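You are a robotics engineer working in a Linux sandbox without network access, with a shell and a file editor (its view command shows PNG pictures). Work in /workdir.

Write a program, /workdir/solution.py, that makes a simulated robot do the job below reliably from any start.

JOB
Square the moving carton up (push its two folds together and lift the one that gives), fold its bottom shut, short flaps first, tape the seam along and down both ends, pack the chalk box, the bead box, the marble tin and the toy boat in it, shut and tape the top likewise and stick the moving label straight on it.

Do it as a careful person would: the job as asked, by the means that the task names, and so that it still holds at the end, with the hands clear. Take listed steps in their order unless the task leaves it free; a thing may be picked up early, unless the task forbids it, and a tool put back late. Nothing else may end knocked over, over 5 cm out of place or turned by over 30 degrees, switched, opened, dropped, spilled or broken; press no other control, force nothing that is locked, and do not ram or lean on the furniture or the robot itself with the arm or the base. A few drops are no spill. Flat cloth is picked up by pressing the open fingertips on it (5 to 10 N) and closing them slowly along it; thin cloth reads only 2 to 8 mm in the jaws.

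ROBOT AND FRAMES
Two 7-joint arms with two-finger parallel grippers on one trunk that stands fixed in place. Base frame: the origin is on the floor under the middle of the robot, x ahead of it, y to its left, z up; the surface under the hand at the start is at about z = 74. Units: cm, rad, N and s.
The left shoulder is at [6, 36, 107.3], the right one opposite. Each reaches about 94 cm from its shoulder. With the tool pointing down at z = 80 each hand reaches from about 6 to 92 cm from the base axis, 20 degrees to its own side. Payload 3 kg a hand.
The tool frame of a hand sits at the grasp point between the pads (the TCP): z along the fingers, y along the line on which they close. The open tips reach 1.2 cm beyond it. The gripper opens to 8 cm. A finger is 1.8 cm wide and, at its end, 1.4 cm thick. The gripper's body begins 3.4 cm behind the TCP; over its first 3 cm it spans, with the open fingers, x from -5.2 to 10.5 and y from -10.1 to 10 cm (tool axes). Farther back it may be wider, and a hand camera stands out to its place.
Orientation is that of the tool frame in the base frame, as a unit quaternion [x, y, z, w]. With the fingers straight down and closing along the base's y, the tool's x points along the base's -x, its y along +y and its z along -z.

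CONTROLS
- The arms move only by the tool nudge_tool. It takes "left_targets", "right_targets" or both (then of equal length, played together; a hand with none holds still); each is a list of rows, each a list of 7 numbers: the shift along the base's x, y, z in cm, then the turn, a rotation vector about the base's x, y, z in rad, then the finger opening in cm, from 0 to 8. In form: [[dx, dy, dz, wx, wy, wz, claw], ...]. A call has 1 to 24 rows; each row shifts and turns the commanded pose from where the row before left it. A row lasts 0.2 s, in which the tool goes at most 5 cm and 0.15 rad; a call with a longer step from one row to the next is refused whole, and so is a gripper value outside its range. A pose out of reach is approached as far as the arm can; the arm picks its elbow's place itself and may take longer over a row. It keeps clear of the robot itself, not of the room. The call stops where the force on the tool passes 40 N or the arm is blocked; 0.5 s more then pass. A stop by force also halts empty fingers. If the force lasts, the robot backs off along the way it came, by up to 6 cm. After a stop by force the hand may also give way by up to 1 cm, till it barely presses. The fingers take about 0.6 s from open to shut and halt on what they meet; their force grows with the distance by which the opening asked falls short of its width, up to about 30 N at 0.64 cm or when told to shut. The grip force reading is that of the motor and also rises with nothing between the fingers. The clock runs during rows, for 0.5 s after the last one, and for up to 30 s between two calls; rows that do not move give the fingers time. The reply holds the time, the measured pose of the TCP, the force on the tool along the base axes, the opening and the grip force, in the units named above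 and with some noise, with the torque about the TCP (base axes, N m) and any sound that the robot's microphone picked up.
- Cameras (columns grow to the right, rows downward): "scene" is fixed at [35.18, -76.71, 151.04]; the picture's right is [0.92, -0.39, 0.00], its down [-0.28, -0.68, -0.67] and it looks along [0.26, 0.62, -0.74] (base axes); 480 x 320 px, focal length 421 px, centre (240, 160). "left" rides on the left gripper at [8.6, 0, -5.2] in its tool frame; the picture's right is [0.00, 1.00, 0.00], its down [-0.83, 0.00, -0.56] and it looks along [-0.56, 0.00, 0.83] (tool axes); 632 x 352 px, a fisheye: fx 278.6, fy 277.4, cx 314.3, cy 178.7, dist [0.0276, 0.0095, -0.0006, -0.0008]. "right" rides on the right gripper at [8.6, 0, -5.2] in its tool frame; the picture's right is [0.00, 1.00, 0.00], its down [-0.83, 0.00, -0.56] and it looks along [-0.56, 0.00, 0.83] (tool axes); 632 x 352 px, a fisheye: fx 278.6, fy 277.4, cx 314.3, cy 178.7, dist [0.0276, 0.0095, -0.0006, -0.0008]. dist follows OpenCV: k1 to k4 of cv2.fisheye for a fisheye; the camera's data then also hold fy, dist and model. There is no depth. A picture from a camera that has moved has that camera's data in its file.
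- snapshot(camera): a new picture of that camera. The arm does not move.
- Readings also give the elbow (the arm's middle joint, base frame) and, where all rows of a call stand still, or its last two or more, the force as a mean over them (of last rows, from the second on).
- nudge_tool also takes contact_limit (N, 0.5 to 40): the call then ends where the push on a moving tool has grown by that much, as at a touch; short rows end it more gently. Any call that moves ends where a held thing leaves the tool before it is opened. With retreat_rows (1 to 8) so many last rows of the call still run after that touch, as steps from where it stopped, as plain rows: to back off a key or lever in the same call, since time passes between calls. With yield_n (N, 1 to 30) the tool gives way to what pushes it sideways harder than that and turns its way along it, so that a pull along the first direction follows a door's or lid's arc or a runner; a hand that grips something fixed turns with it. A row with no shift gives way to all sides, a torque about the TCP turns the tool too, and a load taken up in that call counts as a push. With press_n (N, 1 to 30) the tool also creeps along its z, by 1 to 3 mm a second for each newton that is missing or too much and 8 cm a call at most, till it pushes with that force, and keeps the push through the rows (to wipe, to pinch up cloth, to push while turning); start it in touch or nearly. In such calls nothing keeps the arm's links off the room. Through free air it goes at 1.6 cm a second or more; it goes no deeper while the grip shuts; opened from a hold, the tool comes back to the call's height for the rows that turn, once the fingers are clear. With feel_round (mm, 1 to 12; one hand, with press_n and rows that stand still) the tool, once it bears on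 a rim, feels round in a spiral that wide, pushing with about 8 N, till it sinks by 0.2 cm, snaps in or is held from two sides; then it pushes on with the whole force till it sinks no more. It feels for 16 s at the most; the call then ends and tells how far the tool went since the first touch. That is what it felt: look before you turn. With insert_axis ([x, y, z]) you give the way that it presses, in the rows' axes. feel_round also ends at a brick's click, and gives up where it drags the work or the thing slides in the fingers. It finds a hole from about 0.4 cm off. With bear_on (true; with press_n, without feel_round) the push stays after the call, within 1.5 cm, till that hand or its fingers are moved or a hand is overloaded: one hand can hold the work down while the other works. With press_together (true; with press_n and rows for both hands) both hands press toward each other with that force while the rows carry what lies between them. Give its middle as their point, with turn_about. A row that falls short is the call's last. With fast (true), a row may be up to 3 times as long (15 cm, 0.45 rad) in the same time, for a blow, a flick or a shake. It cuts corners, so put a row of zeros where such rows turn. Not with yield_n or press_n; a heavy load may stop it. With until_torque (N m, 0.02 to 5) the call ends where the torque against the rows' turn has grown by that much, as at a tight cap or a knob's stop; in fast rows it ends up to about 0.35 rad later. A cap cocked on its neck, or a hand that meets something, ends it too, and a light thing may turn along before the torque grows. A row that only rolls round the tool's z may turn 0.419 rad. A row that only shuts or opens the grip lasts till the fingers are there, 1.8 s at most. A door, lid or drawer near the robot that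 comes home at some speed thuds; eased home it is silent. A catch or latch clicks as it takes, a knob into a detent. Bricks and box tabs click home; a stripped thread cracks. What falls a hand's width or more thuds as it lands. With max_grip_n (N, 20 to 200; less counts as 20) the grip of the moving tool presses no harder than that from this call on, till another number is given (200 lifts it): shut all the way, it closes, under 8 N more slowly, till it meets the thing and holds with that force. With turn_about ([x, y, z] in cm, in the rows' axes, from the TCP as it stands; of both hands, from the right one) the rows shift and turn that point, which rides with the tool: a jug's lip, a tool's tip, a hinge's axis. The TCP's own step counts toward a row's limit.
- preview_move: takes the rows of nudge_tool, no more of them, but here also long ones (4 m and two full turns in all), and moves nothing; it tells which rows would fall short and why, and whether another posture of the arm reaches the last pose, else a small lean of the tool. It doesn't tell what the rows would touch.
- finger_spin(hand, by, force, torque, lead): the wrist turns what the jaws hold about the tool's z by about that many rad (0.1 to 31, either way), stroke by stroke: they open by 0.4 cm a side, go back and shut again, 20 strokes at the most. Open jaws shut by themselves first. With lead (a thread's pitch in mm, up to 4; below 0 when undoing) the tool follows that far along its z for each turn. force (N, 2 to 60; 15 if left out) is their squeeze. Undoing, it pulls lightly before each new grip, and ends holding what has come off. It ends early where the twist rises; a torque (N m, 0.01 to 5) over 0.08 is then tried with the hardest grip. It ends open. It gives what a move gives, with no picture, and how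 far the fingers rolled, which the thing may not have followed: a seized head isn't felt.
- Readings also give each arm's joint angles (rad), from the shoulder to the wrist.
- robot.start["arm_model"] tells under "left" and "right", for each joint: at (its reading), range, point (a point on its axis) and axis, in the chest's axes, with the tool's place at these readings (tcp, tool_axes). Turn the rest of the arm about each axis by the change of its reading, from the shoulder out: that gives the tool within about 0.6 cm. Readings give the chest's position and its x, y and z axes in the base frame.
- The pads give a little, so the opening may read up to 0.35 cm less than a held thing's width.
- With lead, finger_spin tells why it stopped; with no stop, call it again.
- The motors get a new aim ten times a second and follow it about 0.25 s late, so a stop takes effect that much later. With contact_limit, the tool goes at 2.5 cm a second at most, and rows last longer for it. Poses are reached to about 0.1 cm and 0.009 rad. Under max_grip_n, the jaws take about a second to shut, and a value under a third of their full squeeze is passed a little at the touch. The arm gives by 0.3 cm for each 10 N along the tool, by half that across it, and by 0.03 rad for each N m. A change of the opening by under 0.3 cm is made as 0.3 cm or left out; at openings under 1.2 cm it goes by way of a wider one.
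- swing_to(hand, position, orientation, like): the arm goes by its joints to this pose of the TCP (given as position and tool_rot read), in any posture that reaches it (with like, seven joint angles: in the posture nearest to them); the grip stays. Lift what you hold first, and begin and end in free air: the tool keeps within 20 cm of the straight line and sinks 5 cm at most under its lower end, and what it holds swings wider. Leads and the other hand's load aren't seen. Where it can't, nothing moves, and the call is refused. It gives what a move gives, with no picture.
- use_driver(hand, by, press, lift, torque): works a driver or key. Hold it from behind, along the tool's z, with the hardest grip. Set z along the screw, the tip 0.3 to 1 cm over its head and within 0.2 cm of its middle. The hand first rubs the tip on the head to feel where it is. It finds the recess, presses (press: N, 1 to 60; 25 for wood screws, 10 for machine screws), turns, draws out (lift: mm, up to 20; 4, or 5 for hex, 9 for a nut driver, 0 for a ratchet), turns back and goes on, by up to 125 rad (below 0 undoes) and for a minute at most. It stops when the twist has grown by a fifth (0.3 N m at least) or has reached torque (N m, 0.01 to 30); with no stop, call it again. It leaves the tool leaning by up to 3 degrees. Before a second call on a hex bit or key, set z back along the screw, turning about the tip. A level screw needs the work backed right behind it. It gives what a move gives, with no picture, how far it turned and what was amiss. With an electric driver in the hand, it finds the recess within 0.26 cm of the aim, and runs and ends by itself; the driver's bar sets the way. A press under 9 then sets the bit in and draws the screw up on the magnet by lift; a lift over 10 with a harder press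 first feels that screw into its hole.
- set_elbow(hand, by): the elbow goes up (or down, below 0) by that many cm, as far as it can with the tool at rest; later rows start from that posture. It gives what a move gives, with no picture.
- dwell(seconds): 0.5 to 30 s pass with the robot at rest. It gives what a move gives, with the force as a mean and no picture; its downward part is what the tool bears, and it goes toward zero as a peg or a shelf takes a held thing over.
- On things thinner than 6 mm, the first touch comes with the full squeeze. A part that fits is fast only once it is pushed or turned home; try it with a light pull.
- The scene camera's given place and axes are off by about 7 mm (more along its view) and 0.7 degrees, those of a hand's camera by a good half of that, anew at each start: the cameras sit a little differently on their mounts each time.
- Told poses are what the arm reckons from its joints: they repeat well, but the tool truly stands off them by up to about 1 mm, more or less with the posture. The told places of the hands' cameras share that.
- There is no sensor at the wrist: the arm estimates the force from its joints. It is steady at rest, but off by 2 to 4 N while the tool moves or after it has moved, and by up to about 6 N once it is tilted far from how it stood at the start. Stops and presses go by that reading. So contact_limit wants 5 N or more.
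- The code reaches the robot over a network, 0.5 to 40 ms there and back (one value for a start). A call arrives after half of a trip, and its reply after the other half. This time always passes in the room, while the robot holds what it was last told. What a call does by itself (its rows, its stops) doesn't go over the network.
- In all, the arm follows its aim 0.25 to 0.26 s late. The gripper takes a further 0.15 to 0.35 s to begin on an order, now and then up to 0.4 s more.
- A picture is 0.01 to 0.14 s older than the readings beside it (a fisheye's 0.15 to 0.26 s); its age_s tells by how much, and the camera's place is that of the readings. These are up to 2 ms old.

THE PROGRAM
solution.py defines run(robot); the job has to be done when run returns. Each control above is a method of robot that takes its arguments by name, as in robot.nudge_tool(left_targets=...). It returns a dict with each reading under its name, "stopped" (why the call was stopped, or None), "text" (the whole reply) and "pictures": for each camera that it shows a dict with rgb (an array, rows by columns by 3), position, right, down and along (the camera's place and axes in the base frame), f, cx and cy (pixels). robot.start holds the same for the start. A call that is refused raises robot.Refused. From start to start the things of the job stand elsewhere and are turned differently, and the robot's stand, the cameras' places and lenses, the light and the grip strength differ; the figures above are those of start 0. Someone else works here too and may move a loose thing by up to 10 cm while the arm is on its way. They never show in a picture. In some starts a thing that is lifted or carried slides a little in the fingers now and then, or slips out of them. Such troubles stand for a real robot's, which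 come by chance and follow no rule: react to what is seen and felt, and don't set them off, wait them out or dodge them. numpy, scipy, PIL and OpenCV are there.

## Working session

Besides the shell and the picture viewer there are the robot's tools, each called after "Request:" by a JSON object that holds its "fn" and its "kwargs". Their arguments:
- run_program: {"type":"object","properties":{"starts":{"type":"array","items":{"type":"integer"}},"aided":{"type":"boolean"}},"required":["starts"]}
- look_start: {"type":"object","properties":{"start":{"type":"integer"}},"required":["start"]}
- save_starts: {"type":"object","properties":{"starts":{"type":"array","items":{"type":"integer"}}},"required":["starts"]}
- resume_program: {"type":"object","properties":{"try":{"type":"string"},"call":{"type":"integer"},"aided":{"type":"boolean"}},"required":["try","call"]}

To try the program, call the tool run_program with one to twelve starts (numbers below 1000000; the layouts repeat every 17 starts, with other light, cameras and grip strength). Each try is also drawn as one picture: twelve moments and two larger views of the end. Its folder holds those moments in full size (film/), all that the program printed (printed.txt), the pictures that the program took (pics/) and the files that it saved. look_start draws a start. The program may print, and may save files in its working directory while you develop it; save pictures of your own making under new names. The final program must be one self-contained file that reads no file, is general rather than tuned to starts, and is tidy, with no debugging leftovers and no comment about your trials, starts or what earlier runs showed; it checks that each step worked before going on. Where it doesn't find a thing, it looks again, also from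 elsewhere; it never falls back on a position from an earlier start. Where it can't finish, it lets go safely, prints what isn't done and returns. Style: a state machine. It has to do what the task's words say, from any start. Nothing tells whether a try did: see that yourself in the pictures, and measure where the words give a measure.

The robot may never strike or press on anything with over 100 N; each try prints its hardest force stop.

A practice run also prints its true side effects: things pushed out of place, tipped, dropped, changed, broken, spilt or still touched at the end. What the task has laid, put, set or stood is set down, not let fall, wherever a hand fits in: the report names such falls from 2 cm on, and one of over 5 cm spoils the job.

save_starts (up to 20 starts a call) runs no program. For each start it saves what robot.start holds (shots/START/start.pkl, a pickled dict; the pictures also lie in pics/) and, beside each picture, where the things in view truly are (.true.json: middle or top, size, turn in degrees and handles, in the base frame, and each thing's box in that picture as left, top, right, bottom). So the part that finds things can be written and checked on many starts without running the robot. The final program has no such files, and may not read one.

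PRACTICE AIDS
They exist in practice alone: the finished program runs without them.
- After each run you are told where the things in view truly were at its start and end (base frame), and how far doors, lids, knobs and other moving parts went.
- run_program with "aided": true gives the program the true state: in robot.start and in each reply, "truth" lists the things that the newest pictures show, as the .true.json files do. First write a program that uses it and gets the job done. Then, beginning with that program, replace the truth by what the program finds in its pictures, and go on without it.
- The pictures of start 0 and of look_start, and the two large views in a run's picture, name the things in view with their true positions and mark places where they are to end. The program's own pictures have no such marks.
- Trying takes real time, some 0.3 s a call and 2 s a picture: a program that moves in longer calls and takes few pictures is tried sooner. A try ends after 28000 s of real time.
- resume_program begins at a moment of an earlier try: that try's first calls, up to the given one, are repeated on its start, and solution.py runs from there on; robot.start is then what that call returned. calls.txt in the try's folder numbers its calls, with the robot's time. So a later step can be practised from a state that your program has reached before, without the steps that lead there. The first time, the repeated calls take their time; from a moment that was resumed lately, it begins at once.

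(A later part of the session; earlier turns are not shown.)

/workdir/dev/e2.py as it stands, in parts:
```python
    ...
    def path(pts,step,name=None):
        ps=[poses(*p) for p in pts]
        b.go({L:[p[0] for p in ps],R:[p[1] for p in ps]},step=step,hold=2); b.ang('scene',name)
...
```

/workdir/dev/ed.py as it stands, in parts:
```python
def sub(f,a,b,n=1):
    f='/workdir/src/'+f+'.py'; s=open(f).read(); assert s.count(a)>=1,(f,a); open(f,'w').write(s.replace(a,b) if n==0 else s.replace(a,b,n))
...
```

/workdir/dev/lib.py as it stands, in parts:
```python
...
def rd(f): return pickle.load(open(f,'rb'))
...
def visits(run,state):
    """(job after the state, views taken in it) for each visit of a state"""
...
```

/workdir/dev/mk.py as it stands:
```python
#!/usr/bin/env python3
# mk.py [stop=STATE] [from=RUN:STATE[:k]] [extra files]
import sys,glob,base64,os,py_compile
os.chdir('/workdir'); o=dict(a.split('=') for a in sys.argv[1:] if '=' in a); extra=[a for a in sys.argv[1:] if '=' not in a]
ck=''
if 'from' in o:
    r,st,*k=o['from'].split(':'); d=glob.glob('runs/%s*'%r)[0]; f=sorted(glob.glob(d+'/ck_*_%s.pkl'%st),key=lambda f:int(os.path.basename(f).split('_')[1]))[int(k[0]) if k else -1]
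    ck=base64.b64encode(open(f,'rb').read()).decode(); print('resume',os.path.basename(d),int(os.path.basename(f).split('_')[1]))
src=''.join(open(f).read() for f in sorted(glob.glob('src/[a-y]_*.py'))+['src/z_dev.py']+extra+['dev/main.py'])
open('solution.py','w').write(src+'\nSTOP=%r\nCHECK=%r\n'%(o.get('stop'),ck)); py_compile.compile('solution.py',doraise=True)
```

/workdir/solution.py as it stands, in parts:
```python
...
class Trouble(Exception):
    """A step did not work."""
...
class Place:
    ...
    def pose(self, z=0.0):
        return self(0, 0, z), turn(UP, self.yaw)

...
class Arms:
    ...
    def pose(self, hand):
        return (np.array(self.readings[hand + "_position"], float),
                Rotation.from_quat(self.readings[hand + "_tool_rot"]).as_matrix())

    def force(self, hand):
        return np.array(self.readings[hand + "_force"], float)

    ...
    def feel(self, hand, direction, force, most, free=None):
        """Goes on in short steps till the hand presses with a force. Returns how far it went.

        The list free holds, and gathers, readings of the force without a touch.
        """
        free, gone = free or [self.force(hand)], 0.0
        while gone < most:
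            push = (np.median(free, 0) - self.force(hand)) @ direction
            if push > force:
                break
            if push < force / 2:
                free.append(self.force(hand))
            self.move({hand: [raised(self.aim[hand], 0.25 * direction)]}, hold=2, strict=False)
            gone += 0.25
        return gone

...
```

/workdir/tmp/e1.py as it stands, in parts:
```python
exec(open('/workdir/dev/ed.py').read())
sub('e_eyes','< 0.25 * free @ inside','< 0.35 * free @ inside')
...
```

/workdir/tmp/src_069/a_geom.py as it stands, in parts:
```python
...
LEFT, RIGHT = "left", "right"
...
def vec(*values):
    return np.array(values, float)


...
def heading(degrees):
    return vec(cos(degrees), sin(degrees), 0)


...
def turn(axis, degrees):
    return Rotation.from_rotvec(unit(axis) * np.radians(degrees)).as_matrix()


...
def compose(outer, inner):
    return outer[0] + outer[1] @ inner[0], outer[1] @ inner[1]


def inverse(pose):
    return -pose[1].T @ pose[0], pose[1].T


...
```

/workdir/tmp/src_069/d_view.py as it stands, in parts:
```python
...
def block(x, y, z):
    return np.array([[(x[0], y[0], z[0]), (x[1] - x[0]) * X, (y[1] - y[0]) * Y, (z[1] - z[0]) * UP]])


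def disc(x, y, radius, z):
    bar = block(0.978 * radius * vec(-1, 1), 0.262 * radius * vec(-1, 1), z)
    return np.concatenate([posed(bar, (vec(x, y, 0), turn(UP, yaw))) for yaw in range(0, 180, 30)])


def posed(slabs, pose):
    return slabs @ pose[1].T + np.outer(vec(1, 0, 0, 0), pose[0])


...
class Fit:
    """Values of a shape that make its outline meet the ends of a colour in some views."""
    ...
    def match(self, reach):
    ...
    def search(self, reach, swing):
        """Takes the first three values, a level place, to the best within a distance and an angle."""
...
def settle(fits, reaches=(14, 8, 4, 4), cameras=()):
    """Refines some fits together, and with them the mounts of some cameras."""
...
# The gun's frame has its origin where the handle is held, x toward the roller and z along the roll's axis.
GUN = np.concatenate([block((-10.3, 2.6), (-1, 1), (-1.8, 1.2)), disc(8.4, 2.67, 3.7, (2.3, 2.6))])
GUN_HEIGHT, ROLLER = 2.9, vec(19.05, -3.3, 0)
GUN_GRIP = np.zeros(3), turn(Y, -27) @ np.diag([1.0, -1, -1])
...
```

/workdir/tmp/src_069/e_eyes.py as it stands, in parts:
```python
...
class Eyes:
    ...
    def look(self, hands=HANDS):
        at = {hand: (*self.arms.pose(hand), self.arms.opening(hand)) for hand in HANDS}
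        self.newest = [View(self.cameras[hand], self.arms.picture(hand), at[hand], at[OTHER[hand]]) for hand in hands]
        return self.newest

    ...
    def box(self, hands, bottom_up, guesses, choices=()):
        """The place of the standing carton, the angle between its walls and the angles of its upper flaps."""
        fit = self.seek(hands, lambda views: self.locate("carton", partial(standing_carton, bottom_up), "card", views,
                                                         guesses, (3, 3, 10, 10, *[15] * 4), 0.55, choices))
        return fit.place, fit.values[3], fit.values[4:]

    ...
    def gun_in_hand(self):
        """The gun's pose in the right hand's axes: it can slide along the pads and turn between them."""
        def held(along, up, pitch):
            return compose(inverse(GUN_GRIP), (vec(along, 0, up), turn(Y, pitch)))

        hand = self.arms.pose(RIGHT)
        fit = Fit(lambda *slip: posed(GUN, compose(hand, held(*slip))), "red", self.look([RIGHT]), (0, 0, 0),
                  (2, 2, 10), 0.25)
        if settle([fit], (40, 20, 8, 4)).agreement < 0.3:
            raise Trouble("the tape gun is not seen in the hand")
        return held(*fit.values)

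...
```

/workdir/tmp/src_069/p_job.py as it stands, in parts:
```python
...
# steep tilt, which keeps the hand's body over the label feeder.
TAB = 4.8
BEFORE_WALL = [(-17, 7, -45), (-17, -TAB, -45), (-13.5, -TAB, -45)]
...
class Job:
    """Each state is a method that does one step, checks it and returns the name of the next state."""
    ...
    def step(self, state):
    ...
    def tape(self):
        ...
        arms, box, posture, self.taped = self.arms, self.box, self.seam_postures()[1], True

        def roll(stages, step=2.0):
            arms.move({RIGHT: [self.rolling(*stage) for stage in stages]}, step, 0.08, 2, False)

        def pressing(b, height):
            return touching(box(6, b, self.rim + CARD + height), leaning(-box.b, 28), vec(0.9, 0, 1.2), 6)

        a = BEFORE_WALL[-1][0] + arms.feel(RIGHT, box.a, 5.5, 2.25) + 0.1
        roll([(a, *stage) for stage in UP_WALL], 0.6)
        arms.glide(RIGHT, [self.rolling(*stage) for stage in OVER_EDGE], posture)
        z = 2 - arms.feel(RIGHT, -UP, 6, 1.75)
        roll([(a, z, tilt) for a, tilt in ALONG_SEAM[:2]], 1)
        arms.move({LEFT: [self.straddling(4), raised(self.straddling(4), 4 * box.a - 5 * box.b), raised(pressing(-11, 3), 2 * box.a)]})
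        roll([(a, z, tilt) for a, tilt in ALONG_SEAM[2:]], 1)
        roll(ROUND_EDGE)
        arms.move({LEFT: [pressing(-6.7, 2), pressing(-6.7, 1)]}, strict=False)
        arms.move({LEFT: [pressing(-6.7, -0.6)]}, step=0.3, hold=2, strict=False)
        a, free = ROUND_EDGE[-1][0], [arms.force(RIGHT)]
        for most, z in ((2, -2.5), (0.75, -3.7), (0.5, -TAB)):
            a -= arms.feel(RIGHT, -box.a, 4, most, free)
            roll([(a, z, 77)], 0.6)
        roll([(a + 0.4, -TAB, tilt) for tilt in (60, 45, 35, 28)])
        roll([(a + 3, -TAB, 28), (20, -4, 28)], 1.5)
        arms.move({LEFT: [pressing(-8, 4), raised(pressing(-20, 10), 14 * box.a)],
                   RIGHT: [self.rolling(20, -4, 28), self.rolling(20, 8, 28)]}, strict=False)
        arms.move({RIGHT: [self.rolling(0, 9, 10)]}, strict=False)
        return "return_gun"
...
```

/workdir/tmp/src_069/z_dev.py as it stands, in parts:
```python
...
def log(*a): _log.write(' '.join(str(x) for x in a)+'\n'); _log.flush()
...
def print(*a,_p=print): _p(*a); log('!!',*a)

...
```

```bash
cd /workdir && for d in runs/069_start*; do echo $d; grep -h "snap" $d/log.txt | cut -c1-200; done; cat runs/069_start72/pics/013_left.json; echo; head -30 runs/069_start72/calls.txt; ls runs/069_start72 | grep -v "^[0-9]\|^ck_"; cat runs/069_start72/printed.txt
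```

```text
runs/069_start72
#199 263s R[46.3 11.8 106.1] F[-4.1 2.8 -4.0] o2.2 q[-0.5 0.5 1.5 2.3 -2.2 0.8 1.5] heard: snap
#473 618s R[46.4 13.2 98.5] F[-3.7 3.4 -3.6] o2.2 q[-0.3 0.8 1.4 2.3 -2.4 1.1 1.5] heard: snap
runs/069_start73
#191 252s R[45.9 7.0 105.9] F[-2.9 4.2 -1.2] o2.2 q[-0.8 0.5 1.7 2.4 -2.2 0.9 1.5] heard: snap
#434 556s R[72.1 -33.5 91.2] F[3.4 -3.9 -3.7] o2.2 q[-1.3 1.3 1.3 2.1 0.1 0.1 -0.9] heard: snap, rip
#439 562s R[72.8 -34.6 93.4] F[3.4 -3.6 -4.9] o2.5 q[-1.3 1.4 1.3 2.1 0.2 0.3 -0.7] heard: snap, rip
#461 600s R[40.8 16.1 87.5] F[-1.9 3.4 -1.1] o2.2 q[0.4 0.9 0.9 2.1 -2.4 1.8 1.1] heard: snap, rip
#462 603s R[47.0 6.4 98.5] F[-2.8 4.2 -0.4] o2.2 q[-0.6 0.8 1.5 2.4 -2.4 1.2 1.5] heard: snap
runs/069_start75
#196 265s R[47.4 7.7 105.9] F[-3.6 4.9 -4.1] o2.2 q[-0.7 0.5 1.6 2.3 -2.1 0.8 1.5] heard: snap
#469 624s R[47.8 7.5 98.5] F[-3.0 3.9 -3.7] o2.2 q[-0.5 0.8 1.5 2.4 -2.3 1.1 1.5] heard: snap
runs/069_start76
#215 278s R[51.2 8.9 105.9] F[-1.9 3.6 -2.0] o2.2 q[-0.6 0.5 1.5 2.2 -2.1 0.9 1.5] heard: snap
#515 662s R[52.8 7.4 98.2] F[-0.7 1.9 -2.4] o2.2 q[-0.5 0.8 1.4 2.3 -2.3 1.1 1.5] heard: snap, rip, snap
runs/069_start79
#245 318s R[47.3 6.6 106.0] F[-1.0 4.1 -1.2] o2.2 q[-0.8 0.4 1.7 2.4 -2.1 0.8 1.6] heard: snap
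#516 673s R[47.7 6.9 98.5] F[0.1 4.1 -3.2] o2.2 q[-0.5 0.8 1.5 2.4 -2.3 1.1 1.5] heard: snap
runs/069_start80
#196 259s R[47.4 6.8 106.1] F[-5.0 3.9 -1.5] o2.2 q[-0.8 0.4 1.7 2.4 -2.1 0.8 1.6] heard: snap
#472 613s R[47.7 6.7 98.8] F[-2.8 2.6 -0.3] o2.2 q[-0.6 0.8 1.5 2.4 -2.3 1.1 1.5] heard: snap
runs/069_start81
#202 271s R[46.5 10.7 106.0] F[-1.6 4.2 -5.4] o2.2 q[-0.6 0.5 1.6 2.3 -2.1 0.8 1.5] heard: snap
#492 652s R[40.5 20.3 87.5] F[-1.8 5.7 -2.7] o2.2 q[0.5 1.0 0.9 2.0 -2.4 1.7 1.1] heard: snap, rip
#493 655s R[47.3 10.7 98.6] F[-1.9 4.1 -3.5] o2.2 q[-0.4 0.8 1.4 2.3 -2.3 1.1 1.5] heard: snap
runs/069_start83
#191 254s R[46.9 9.0 105.8] F[-2.7 4.5 -0.4] o2.2 q[-0.6 0.4 1.6 2.3 -2.1 0.8 1.6] heard: snap
#484 613s R[41.2 17.6 87.4] F[-3.7 7.1 -0.3] o2.2 q[0.4 1.0 0.9 2.1 -2.4 1.8 1.1] heard: snap, rip
#485 617s R[47.4 8.0 98.4] F[-2.9 5.6 -1.4] o2.2 q[-0.5 0.8 1.5 2.4 -2.3 1.2 1.5] heard: snap
runs/069_start84
#179 235s R[45.4 16.6 106.2] F[-6.7 4.5 -2.5] o2.2 q[-0.4 0.6 1.4 2.2 -2.2 0.8 1.4] heard: snap
#469 613s R[45.0 16.7 98.5] F[-7.4 5.9 -2.8] o2.2 q[-0.3 0.9 1.4 2.2 -2.4 1.0 1.4] heard: snap, rip, snap
runs/069_start86
#186 246s R[54.0 6.8 106.0] F[-1.7 3.3 -2.2] o2.2 q[-0.6 0.6 1.5 2.2 -2.1 0.9 1.5] heard: snap
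#469 612s R[54.9 5.2 98.3] F[-1.4 3.6 -3.1] o2.2 q[-0.5 0.8 1.4 2.3 -2.3 1.1 1.5] heard: snap
{"position": [40.54, 22.05, 122.93], "right": [0.0009, 1.0, -0.0042], "down": [0.9265, 0.0007, 0.3763], "along": [0.3763, -0.0042, -0.9265], "f": 278.6, "cx": 314.3, "cy": 178.7, "fy": 277.4, "dist": [0.0276, 0.0095, -0.0006, -0.0008], "model": "fisheye", "age_s": 0.161}
1 1.3 s nudge_tool
2 4.2 s swing_to
3 6.2 s swing_to
4 6.9 s nudge_tool
5 7.0 s preview_move
6 9.3 s swing_to
7 11.8 s swing_to
8 12.6 s nudge_tool
9 12.6 s preview_move
10 13.3 s nudge_tool
11 13.3 s snapshot
12 13.3 s snapshot
13 13.8 s preview_move
14 14.5 s nudge_tool
15 14.5 s preview_move
16 17.2 s nudge_tool
17 19.8 s swing_to
18 22.4 s swing_to
19 24.4 s swing_to
20 26.6 s swing_to
21 28.1 s nudge_tool
22 28.1 s preview_move
23 29.0 s nudge_tool
24 29.0 s snapshot
25 29.0 s snapshot
26 30.7 s preview_move
27 31.6 s nudge_tool
28 31.7 s preview_move
29 32.8 s nudge_tool
30 34.9 s swing_to
calls.txt
film
film.png
log.txt
pics
printed.txt
solution.py
start.pkl
```

```bash
cd /workdir && time python3 tmp/t9.py
```

```text
066_start53 return_gun [ 0.1  0.  -1.9] [0.  0.8 5.5] 0.48 roller side err -1.7
066_start54 return_gun [ -0.3  -0.1 -14.4] [-1.2 -0.5 12.7] 0.06 roller side err -9.4
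069_start76 take_gun [-0.2 -0.  -0.7] [-0.1  1.   9.2] 0.54 roller side err -2.3
069_start79 take_gun [-0.1 -0.1 -0.2] [-0.1  0.7  7.8] 0.58 roller side err -1.8
069_start80 take_gun [-0.1  0.  -0.7] [0.2 1.1 8. ] 0.51 roller side err -1.8
069_start80 return_gun [ 0.  -0.1  1. ] [0.2 1.  9.9] 0.49 roller side err -1.9
069_start86 take_gun [ 0.2 -0.  -0.8] [0.1 1.  8.1] 0.54 roller side err -2.0
069_start86 take_gun [-0.1 -0.1 -0.2] [-0.1  0.8  7. ] 0.55 roller side err -1.5
069_start86 return_gun [ 0.2 -0.  -0.6] [0.1 0.9 8.1] 0.55 roller side err -1.9
069_start86 return_gun [-0.  -0.1  0.8] [-0.2  0.8  8.7] 0.55 roller side err -1.7
152 [ 0.2  0.1  2.  -0.6] [0.2 0.3 2.9 0.8]
real	0m11.691s
user	0m10.607s
sys	0m0.792s
```

View /workdir/tmp/m.png

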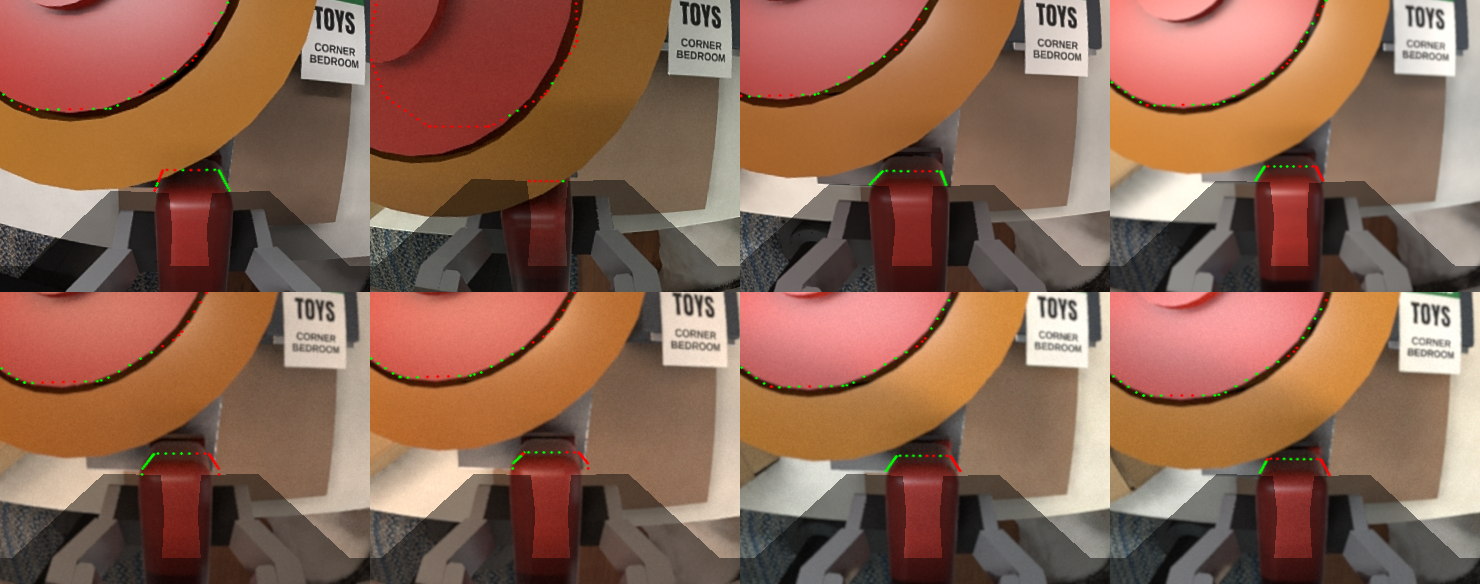

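```bash
cd /workdir && cat > tmp/t10.py <<'E'
exec(open('/workdir/dev/lib.py').read())
rows=[]
for d in sorted(glob.glob('runs/06[0-9]_start*')):
    run=os.path.basename(d)
    for state,k in (('take_gun',-1),('aim_gun',0),('return_gun',0)):
      try:
        for j,views in visits(run,state):
            if not views: continue
            v=views[k]; t=v.truth.get('red tape gun'); st=v.state
            if not t or not 1.6<st['right_opening']<2.8 or v.hand!=RIGHT: continue
            hand=(np.array(st['right_position']),Rotation.from_quat(st['right_tool_rot']).as_matrix())
            g=inverse(compose(hand,inverse(GUN_GRIP))); c=g[0]+g[1]@t['centre']; h=g[0]+g[1]@t['handles'][0]
            pitch=-np.degrees(np.arctan2(c[2]-h[2],c[0]-h[0])); up=h[2]-4.4*np.tan(np.radians(pitch))
            rows.append((run,state,v,hand,(h[0]+4.4,up,pitch)))
      except Exception as e: pass
T=np.array([r[4] for r in rows]); print(len(T),T.mean(0),T.std(0))
for r in rows:
    if abs(r[4][0])>.5 or abs(r[4][1])>.3 or abs(r[4][2])>3: print(r[0],r[1],np.array(r[4]))
def held(along, up, pitch): return compose(inverse(GUN_GRIP), (vec(along, 0, up), turn(Y, pitch)))
def var(shape,spread,sweep):
    E=[];A=[]
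    for run,state,v,hand,true in rows:
        fit=Fit(lambda *slip: posed(shape, compose(hand, held(*slip))), "red", [v], (0, 0, 0),spread, 0.25)
        if sweep: fit=max((settle([Fit(fit.shape,'red',[v],(0,0,p),spread,.25)],(40,20,8,4)) for p in (0,-14,14)),key=lambda f:f.agreement-abs(f.prior[2])/200)
        else: settle([fit],(40,20,8,4))
        e=fit.values-true; E.append((*e,e[1]-19*np.radians(e[2]))); A.append(fit.agreement)
    E=np.array(E); print(len(shape),spread,sweep,'mean',E.mean(0).round(2).tolist(),'std',E.std(0).round(2).tolist(),'worst side',np.sort(np.abs(E[:,3]))[-4:],'along',np.sort(np.abs(E[:,0]))[-3:],'agree',np.sort(A)[:4].round(2).tolist())
var(GUN,(2,2,10),0); var(GUN,(2,.2,10),0); var(GUN[1:],(2,.2,10),0); var(GUN[1:],(2,2,10),0); var(GUN[1:],(2,.2,10),1); var(GUN,(2,.2,10),1)
E
time python3 tmp/t10.py
```

```text
169 [ 0.  -0.   0.4] [0.3 0.4 9.5]
061_start46 take_gun [ 0.4  0.3 -3.8]
061_start50 take_gun [  2.9   4.5 122.5]
066_start54 return_gun [ -0.3  -0.1 -14.4]
069_start73 return_gun [ 0.6 -0.1 -0.2]
7 (2, 2, 10) 0 mean [0.18, 0.05, 1.22, -0.35] std [0.33, 0.43, 9.93, 2.97] worst side [ 2.   2.3  9.4 36.8] along [0.6 0.9 3.6] agree [0.06, 0.12, 0.32, 0.35]
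7 (2, 0.2, 10) 0 mean [0.19, -0.0, 0.91, -0.3] std [0.32, 0.36, 8.54, 2.5] worst side [ 1.   1.   8.7 30.9] along [0.6 0.8 3.5] agree [0.09, 0.2, 0.33, 0.34]
6 (2, 0.2, 10) 0 mean [0.2, 0.01, 0.84, -0.27] std [0.28, 0.36, 9.71, 2.88] worst side [ 1.   1.1  8.1 36.1] along [0.6 0.8 2.8] agree [0.0, 0.1, 0.36, 0.38]
6 (2, 2, 10) 0 mean [0.21, -0.03, 0.57, -0.22] std [0.27, 0.53, 9.86, 2.88] worst side [ 1.3  1.4  7.2 36.1] along [0.5 0.6 2.8] agree [0.0, 0.06, 0.39, 0.41]
6 (2, 0.2, 10) 1 mean [0.2, 0.01, 0.7, -0.23] std [0.27, 0.36, 9.54, 2.82] worst side [ 1.   1.   1.1 36.1] along [0.5 0.6 2.8] agree [0.0, 0.36, 0.38, 0.38]
7 (2, 0.2, 10) 1 mean [0.2, 0.0, 0.78, -0.26] std [0.31, 0.36, 8.32, 2.41] worst side [ 1.   1.   1.5 30.9] along [0.5 0.6 3.5] agree [0.2, 0.31, 0.33, 0.34]
real	1m29.935s
user	1m27.855s
sys	0m0.917s
```

```bash
cd /workdir && python3 - <<'E'
exec(open('/workdir/dev/ed.py').read())
sub('src/d_view.py','''GUN = np.concatenate([block((-10.3, 2.6), (-1, 1), (-1.8, 1.2)), disc(8.4, 2.67, 3.7, (2.3, 2.6))])''',
'''HUB = disc(8.4, 2.67, 3.7, (2.3, 2.6))
GUN = np.concatenate([block((-10.3, 2.6), (-1, 1), (-1.8, 1.2)), HUB])''')
sub('src/e_eyes.py','''        hand = self.arms.pose(RIGHT)
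        fit = Fit(lambda *slip: posed(GUN, compose(hand, held(*slip))), "red", self.look([RIGHT]), (0, 0, 0),
                  (2, 2, 10), 0.25)
        if settle([fit], (40, 20, 8, 4)).agreement < 0.3:
            raise Trouble("the tape gun is not seen in the hand")
''','''        hand, views = self.arms.pose(RIGHT), self.look([RIGHT])
        fits = [Fit(lambda *slip: posed(HUB, compose(hand, held(*slip))), "red", views, (0, 0, pitch), (2, 0.25, 10), 0.25)
                for pitch in (0, -14, 14)]
        fit = max(fits, key=lambda fit: settle([fit], (40, 20, 8, 4)).agreement - abs(fit.prior[2]) / 200)
        if fit.agreement < 0.25:
            raise Trouble("the tape gun is not seen in the hand")
''')
sub('src/p_job.py','TAB = 4.8','TAB = 4.35')
sub('src/p_job.py','arms.feel(RIGHT, box.a, 5.5, 2.25) + 0.1','arms.feel(RIGHT, box.a, 5, 2.25) + 0.2')
sub('src/p_job.py','((2, -2.5), (0.75, -3.7), (0.5, -TAB))','((2, -2.4), (0.75, -3.4), (0.5, -TAB))')
E
cat dev/ed.py; grep -n "TAB\b" src/p_job.py; cat > dev/final.py <<'E'
#!/usr/bin/env python3
import glob,os,py_compile
os.chdir('/workdir')
src=''.join(open(f).read() for f in sorted(glob.glob('src/[a-y]_*.py')))
open('solution.py','w').write(src+'''

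def run(robot):
    job, state = Job(robot), "survey"
    while state:
        state = job.step(state)
'''); py_compile.compile('solution.py',doraise=True)
E
python3 dev/final.py && python3 dev/names.py solution.py; awk 'length>125' solution.py | wc -l; awk '{ if (length>m) m=length } END {print m}' solution.py; python3 dev/mk.py; W=170 dev/seg.sh 069 73 tape 2
```

```text
def sub(f,a,b,n=1):
    f='/workdir/src/'+f+'.py'; s=open(f).read(); assert s.count(a)>=1,(f,a); open(f,'w').write(s.replace(a,b) if n==0 else s.replace(a,b,n))
def cut(f,a,b,new):
    f='/workdir/src/'+f+'.py'; s=open(f).read(); i=s.index(a); j=s.index(b,i) if b else len(s); open(f,'w').write(s[:i]+new+s[j:])
def add(f,new):
    open('/workdir/src/'+f+'.py','a').write(new)
63:TAB = 4.8
64:BEFORE_WALL = [(-17, 7, -45), (-17, -TAB, -45), (-13.5, -TAB, -45)]
455:            [*((a, 1, tilt) for a, tilt in ALONG_SEAM), *ROUND_EDGE, (12.3, -TAB, 77), (12.4, -TAB, 30)]))
491:        for most, z in ((2, -2.5), (0.75, -3.7), (0.5, -TAB)):
494:        roll([(a + 0.4, -TAB, tilt) for tilt in (60, 45, 35, 28)])
495:        roll([(a + 3, -TAB, 28), (20, -4, 28)], 1.5)
undefined set()
no attr set()
unused {'run', 'row'}
7
135
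== tape 429 550s
#430 551s R[72.5 -34.1 91.1] F[1.3 0.4 -5.0] o2.2 
#431 552s R[72.4 -34.0 91.2] F[1.1 0.4 -5.0] o2.2 
#432 553s R[72.3 -33.7 91.1] F[2.2 -1.1 -5.0] o2.2 
#433 554s R[72.2 -33.6 91.2] F[2.9 -3.3 -4.5] o2.2 heard: rip
#434 556s R[72.1 -33.5 91.2] F[3.4 -3.9 -3.7] o2.2 heard: snap, rip
#435 557s R[72.0 -33.3 91.2] F[3.1 -3.3 -3.7] o2.2 
#436 558s R[71.8 -33.1 91.1] F[3.4 -3.9 -3.3] o2.3 
#437 559s R[71.7 -32.9 91.2] F[3.1 -4.3 -3.5] o2.4 
#438 560s R[71.6 -32.8 91.1] F[3.9 -4.8 -3.4] o2.4 heard: rip
#439 562s R[72.8 -34.6 93.4] F[3.4 -3.6 -4.9] o2.5 heard: snap, rip
#440 564s sw R[71.8 -33.1 97.4] F[1.8 -0.7 -3.5] o2.4 
#441 565s sw R[70.1 -30.2 100.8] F[0.8 0.8 -4.2] o2.2 
#442 567s sw R[68.0 -27.0 103.5] F[1.3 -0.6 -4.2] o2.2 
#443 568s sw R[65.6 -23.2 105.2] F[0.6 1.5 -3.7] o2.2 
#444 569s sw R[63.0 -19.1 106.2] F[-0.5 1.0 -2.6] o2.2 
#445 570s R[63.0 -19.1 105.9] F[-0.7 0.9 -2.3] o2.2 
#446 572s R[63.0 -19.1 105.8] F[-0.1 0.4 3.4] o2.2 heard: rip
#447 573s R[63.0 -19.1 105.7] F[0.5 0.2 8.7] o2.2 
#448 576s R[57.5 -10.3 105.8] F[0.9 0.6 10.3] o2.2 heard: rip, rip, rip
#449 579s L[62.0 3.3 89.2] F[2.0 0.8 -0.7] o6.0 
#450 584s R[48.9 3.2 105.2] F[0.1 0.2 5.2] o2.2 heard: rip, rip, rip
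#451 587s R[40.3 16.9 90.9] F[0.5 1.5 -1.6] o2.2 
#452 588s L[59.5 -0.7 87.2] F[1.4 0.2 0.4] o6.0 
#453 590s L[59.6 -0.6 86.0] F[2.6 3.9 8.7] o6.0 
#454 592s R[40.4 16.8 90.8] F[0.3 1.1 -1.9] o2.2 
#455 593s R[40.5 16.5 90.9] F[0.7 1.7 -1.8] o2.2 
#456 594s R[40.7 16.4 90.9] F[0.3 1.3 -1.6] o2.2 
#457 595s R[40.6 16.2 90.9] F[-1.5 4.1 -1.3] o2.2 
#458 596s R[40.7 16.1 90.9] F[-2.9 5.7 -0.9] o2.2 heard: rip
#459 597s R[40.7 16.1 89.7] F[-2.9 5.8 -1.1] o2.2 heard: rip
#460 599s R[40.7 16.1 88.5] F[-2.5 4.4 -1.5] o2.2 heard: rip
#461 600s R[40.8 16.1 87.5] F[-1.9 3.4 -1.1] o2.2 heard: snap, rip
#462 603s R[47.0 6.4 98.5] F[-2.8 4.2 -0.4] o2.2 heard: snap
#463 606s R[43.0 12.5 99.1] F[0.6 -0.3 -2.2] o2.2 
#464 608s L[63.2 18.1 96.1] F[1.1 0.8 -0.1] o6.0 R[43.1 12.5 111.2] F[0.3 1.0 -3.7] o2.2 
#465 610s R[57.1 -9.5 113.2] F[0.4 1.1 -2.8] o2.2 Traceback (most recent call last):
  File "<stdin>", line 2, in <module>
  File "<string>", line 2, in sub
FileNotFoundError: [Errno 2] No such file or directory: '/workdir/src/src/d_view.py.py'
```

```bash
cd /workdir && python3 - <<'E'
exec(open('/workdir/dev/ed.py').read())
sub('d_view','''GUN = np.concatenate([block((-10.3, 2.6), (-1, 1), (-1.8, 1.2)), disc(8.4, 2.67, 3.7, (2.3, 2.6))])''',
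'''HUB = disc(8.4, 2.67, 3.7, (2.3, 2.6))
GUN = np.concatenate([block((-10.3, 2.6), (-1, 1), (-1.8, 1.2)), HUB])''')
sub('e_eyes','''        hand = self.arms.pose(RIGHT)
        fit = Fit(lambda *slip: posed(GUN, compose(hand, held(*slip))), "red", self.look([RIGHT]), (0, 0, 0),
                  (2, 2, 10), 0.25)
        if settle([fit], (40, 20, 8, 4)).agreement < 0.3:
            raise Trouble("the tape gun is not seen in the hand")
''','''        hand, views = self.arms.pose(RIGHT), self.look([RIGHT])
        fits = [Fit(lambda *slip: posed(HUB, compose(hand, held(*slip))), "red", views, (0, 0, pitch),
                    (2, 0.25, 10), 0.25) for pitch in (0, -14, 14)]
        fit = max(fits, key=lambda fit: settle([fit], (40, 20, 8, 4)).agreement - abs(fit.prior[2]) / 200)
        if fit.agreement < 0.25:
            raise Trouble("the tape gun is not seen in the hand")
''')
E
cat > tmp/t11.py <<'E'
import re,glob,numpy as np,pickle
exec(open('/workdir/dev/lib.py').read())
for d in sorted(glob.glob('runs/06[89]_start*')):
    L=open(d+'/log.txt').read().split('\n')
    for k,i in enumerate([i for i,l in enumerate(L) if l.startswith('== tape')]):
        n=int(L[i].split()[2]); ck=rd(d+'/ck_%03d_tape.pkl'%n); a=heading(ck['job']['box'][3])
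        prev=[l for l in L[:i] if re.match(r'#\d+ \d+s R\[',l)][-1]
        F=lambda l:np.array(re.search(r'R\[[^]]*\] F\[([^]]*)\]',l).group(1).split(),float); P=lambda l:np.array(re.search(r'R\[([^]]*)\]',l).group(1).split(),float)
        out=[]
        for l in L[i+1:]:
            if not l.startswith('#'): continue
            if P(l)[2]>P(prev)[2]+1: out.append('| %.1f %s'%((F(prev)-F(l))@a,re.search(r'o(\d\.\d)',l).group(1))+('S' if 'snap' in l else '')); break
            out.append('%.1f'%((F(prev)-F(l))@a)+('r' if 'rip' in l else '')+('S' if 'snap' in l else '')+('*' if float(re.search(r'o(\d\.\d)',l).group(1))>2.25 else ''))
        print(d[-2:],k,' '.join(out))
E
python3 tmp/t11.py
```

```text
57 0 -0.5 -0.2 0.2 1.4 4.4r 6.0 | -1.7 2.2
58 0 1.2 2.3 3.6r 7.4 | -0.2 2.2
60 0 1.4 0.4 4.2 6.6r | 1.4 2.2
61 0 0.3 0.4 2.6 5.6r 7.6 | -0.2 2.2
72 0 -0.1 -1.3 1.0 1.6 5.2r 6.5 | 0.7 2.2
72 1 -1.1 -0.3 -1.6 1.3 2.4r 5.6 | -1.9 2.2
73 0 0.4 0.8 3.9 6.0r | 1.4 2.2
73 1 0.4 0.3 2.2 4.4r 5.2rS 4.5 5.2* 5.3* 6.2r* | 4.9 2.5S
75 0 -0.3 -0.1 -0.0 1.8 4.1r 6.7 | -1.2 2.2
75 1 -0.9 -1.0 -0.9 -0.6 1.1 3.2r 5.3 | -1.9 2.2
76 0 -0.1 -0.1 -1.4 -0.8 2.0r 4.7 4.5 5.0* 5.7* | 1.5 2.4
76 1 -0.3 -0.2 0.2 1.0 3.7 6.0r | 0.2 2.2
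79 0 -0.0 -0.2 -0.3 2.7 4.9r 7.3 | 0.7 2.2
79 1 -0.1 -0.1 -0.1r 2.7 4.3 6.6 | -1.2 2.2
80 0 0.2 0.7 0.8 1.4 2.3 5.1r 6.2 7.1 | -1.3 2.2
80 1 1.0 -0.5 0.6 -0.0 1.7 3.8r 5.9 7.7 | -2.8 2.2
81 0 0.5 0.7 2.1 5.2r 6.5 | -0.8 2.3
81 1 0.5 0.6 1.0 3.1 5.5r 6.9 | -0.5 2.2
83 0 1.0 1.1 0.7 3.5 5.9r 7.5 | 1.0 2.2
83 1 -0.4 -0.3 0.0 -0.6 1.3 3.8r 5.5 | 0.8 2.2
84 0 -0.1 0.8 1.6 2.9 4.3r 6.7 | 0.9 2.2
84 1 -1.6 -0.8 -0.1 2.3 3.1 4.6r 6.4 | -0.1 2.2
86 0 0.1 0.3 1.3 4.6r 5.7 | -0.6 2.2
86 1 -0.3 -0.0 0.4 3.3 6.3r | -1.4 2.2
```

```bash
cd /workdir && python3 - <<'E'
exec(open('/workdir/dev/ed.py').read())
sub('p_job','TAB = 4.8','TAB = 4.35')
sub('p_job','arms.feel(RIGHT, box.a, 5.5, 2.25) + 0.1','arms.feel(RIGHT, box.a, 5.2, 2.25) + 0.15')
sub('p_job','((2, -2.5), (0.75, -3.7), (0.5, -TAB))','((2, -2.4), (0.75, -3.4), (0.5, -TAB))')
sub('c_arms','''        """Goes on in short steps till the hand presses with a force. Returns how far it went.
''','''        """Goes on in short steps till the hand presses with a force, or something gives. Returns how far it went.
''')
sub('c_arms','''        free, gone = free or [self.force(hand)], 0.0
        while gone < most:
            push = (np.median(free, 0) - self.force(hand)) @ direction
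            if push > force:
''','''        free, gone, push = free or [self.force(hand)], 0.0, 0.0
        while gone < most:
            before, push = push, (np.median(free, 0) - self.force(hand)) @ direction
            if push > force or 0.75 * force < push < before + 0.3:
''')
E
python3 dev/final.py && python3 dev/names.py solution.py; awk 'length>120 {print NR": "length}' solution.py; python3 dev/mk.py
```

```text
undefined set()
no attr set()
unused {'run', 'row'}
407: 127
868: 122
913: 122
951: 124
982: 128
1022: 121
1149: 132
1223: 127
1226: 135
1292: 122
1296: 121
1390: 124
1494: 135
1597: 128
1662: 124
```

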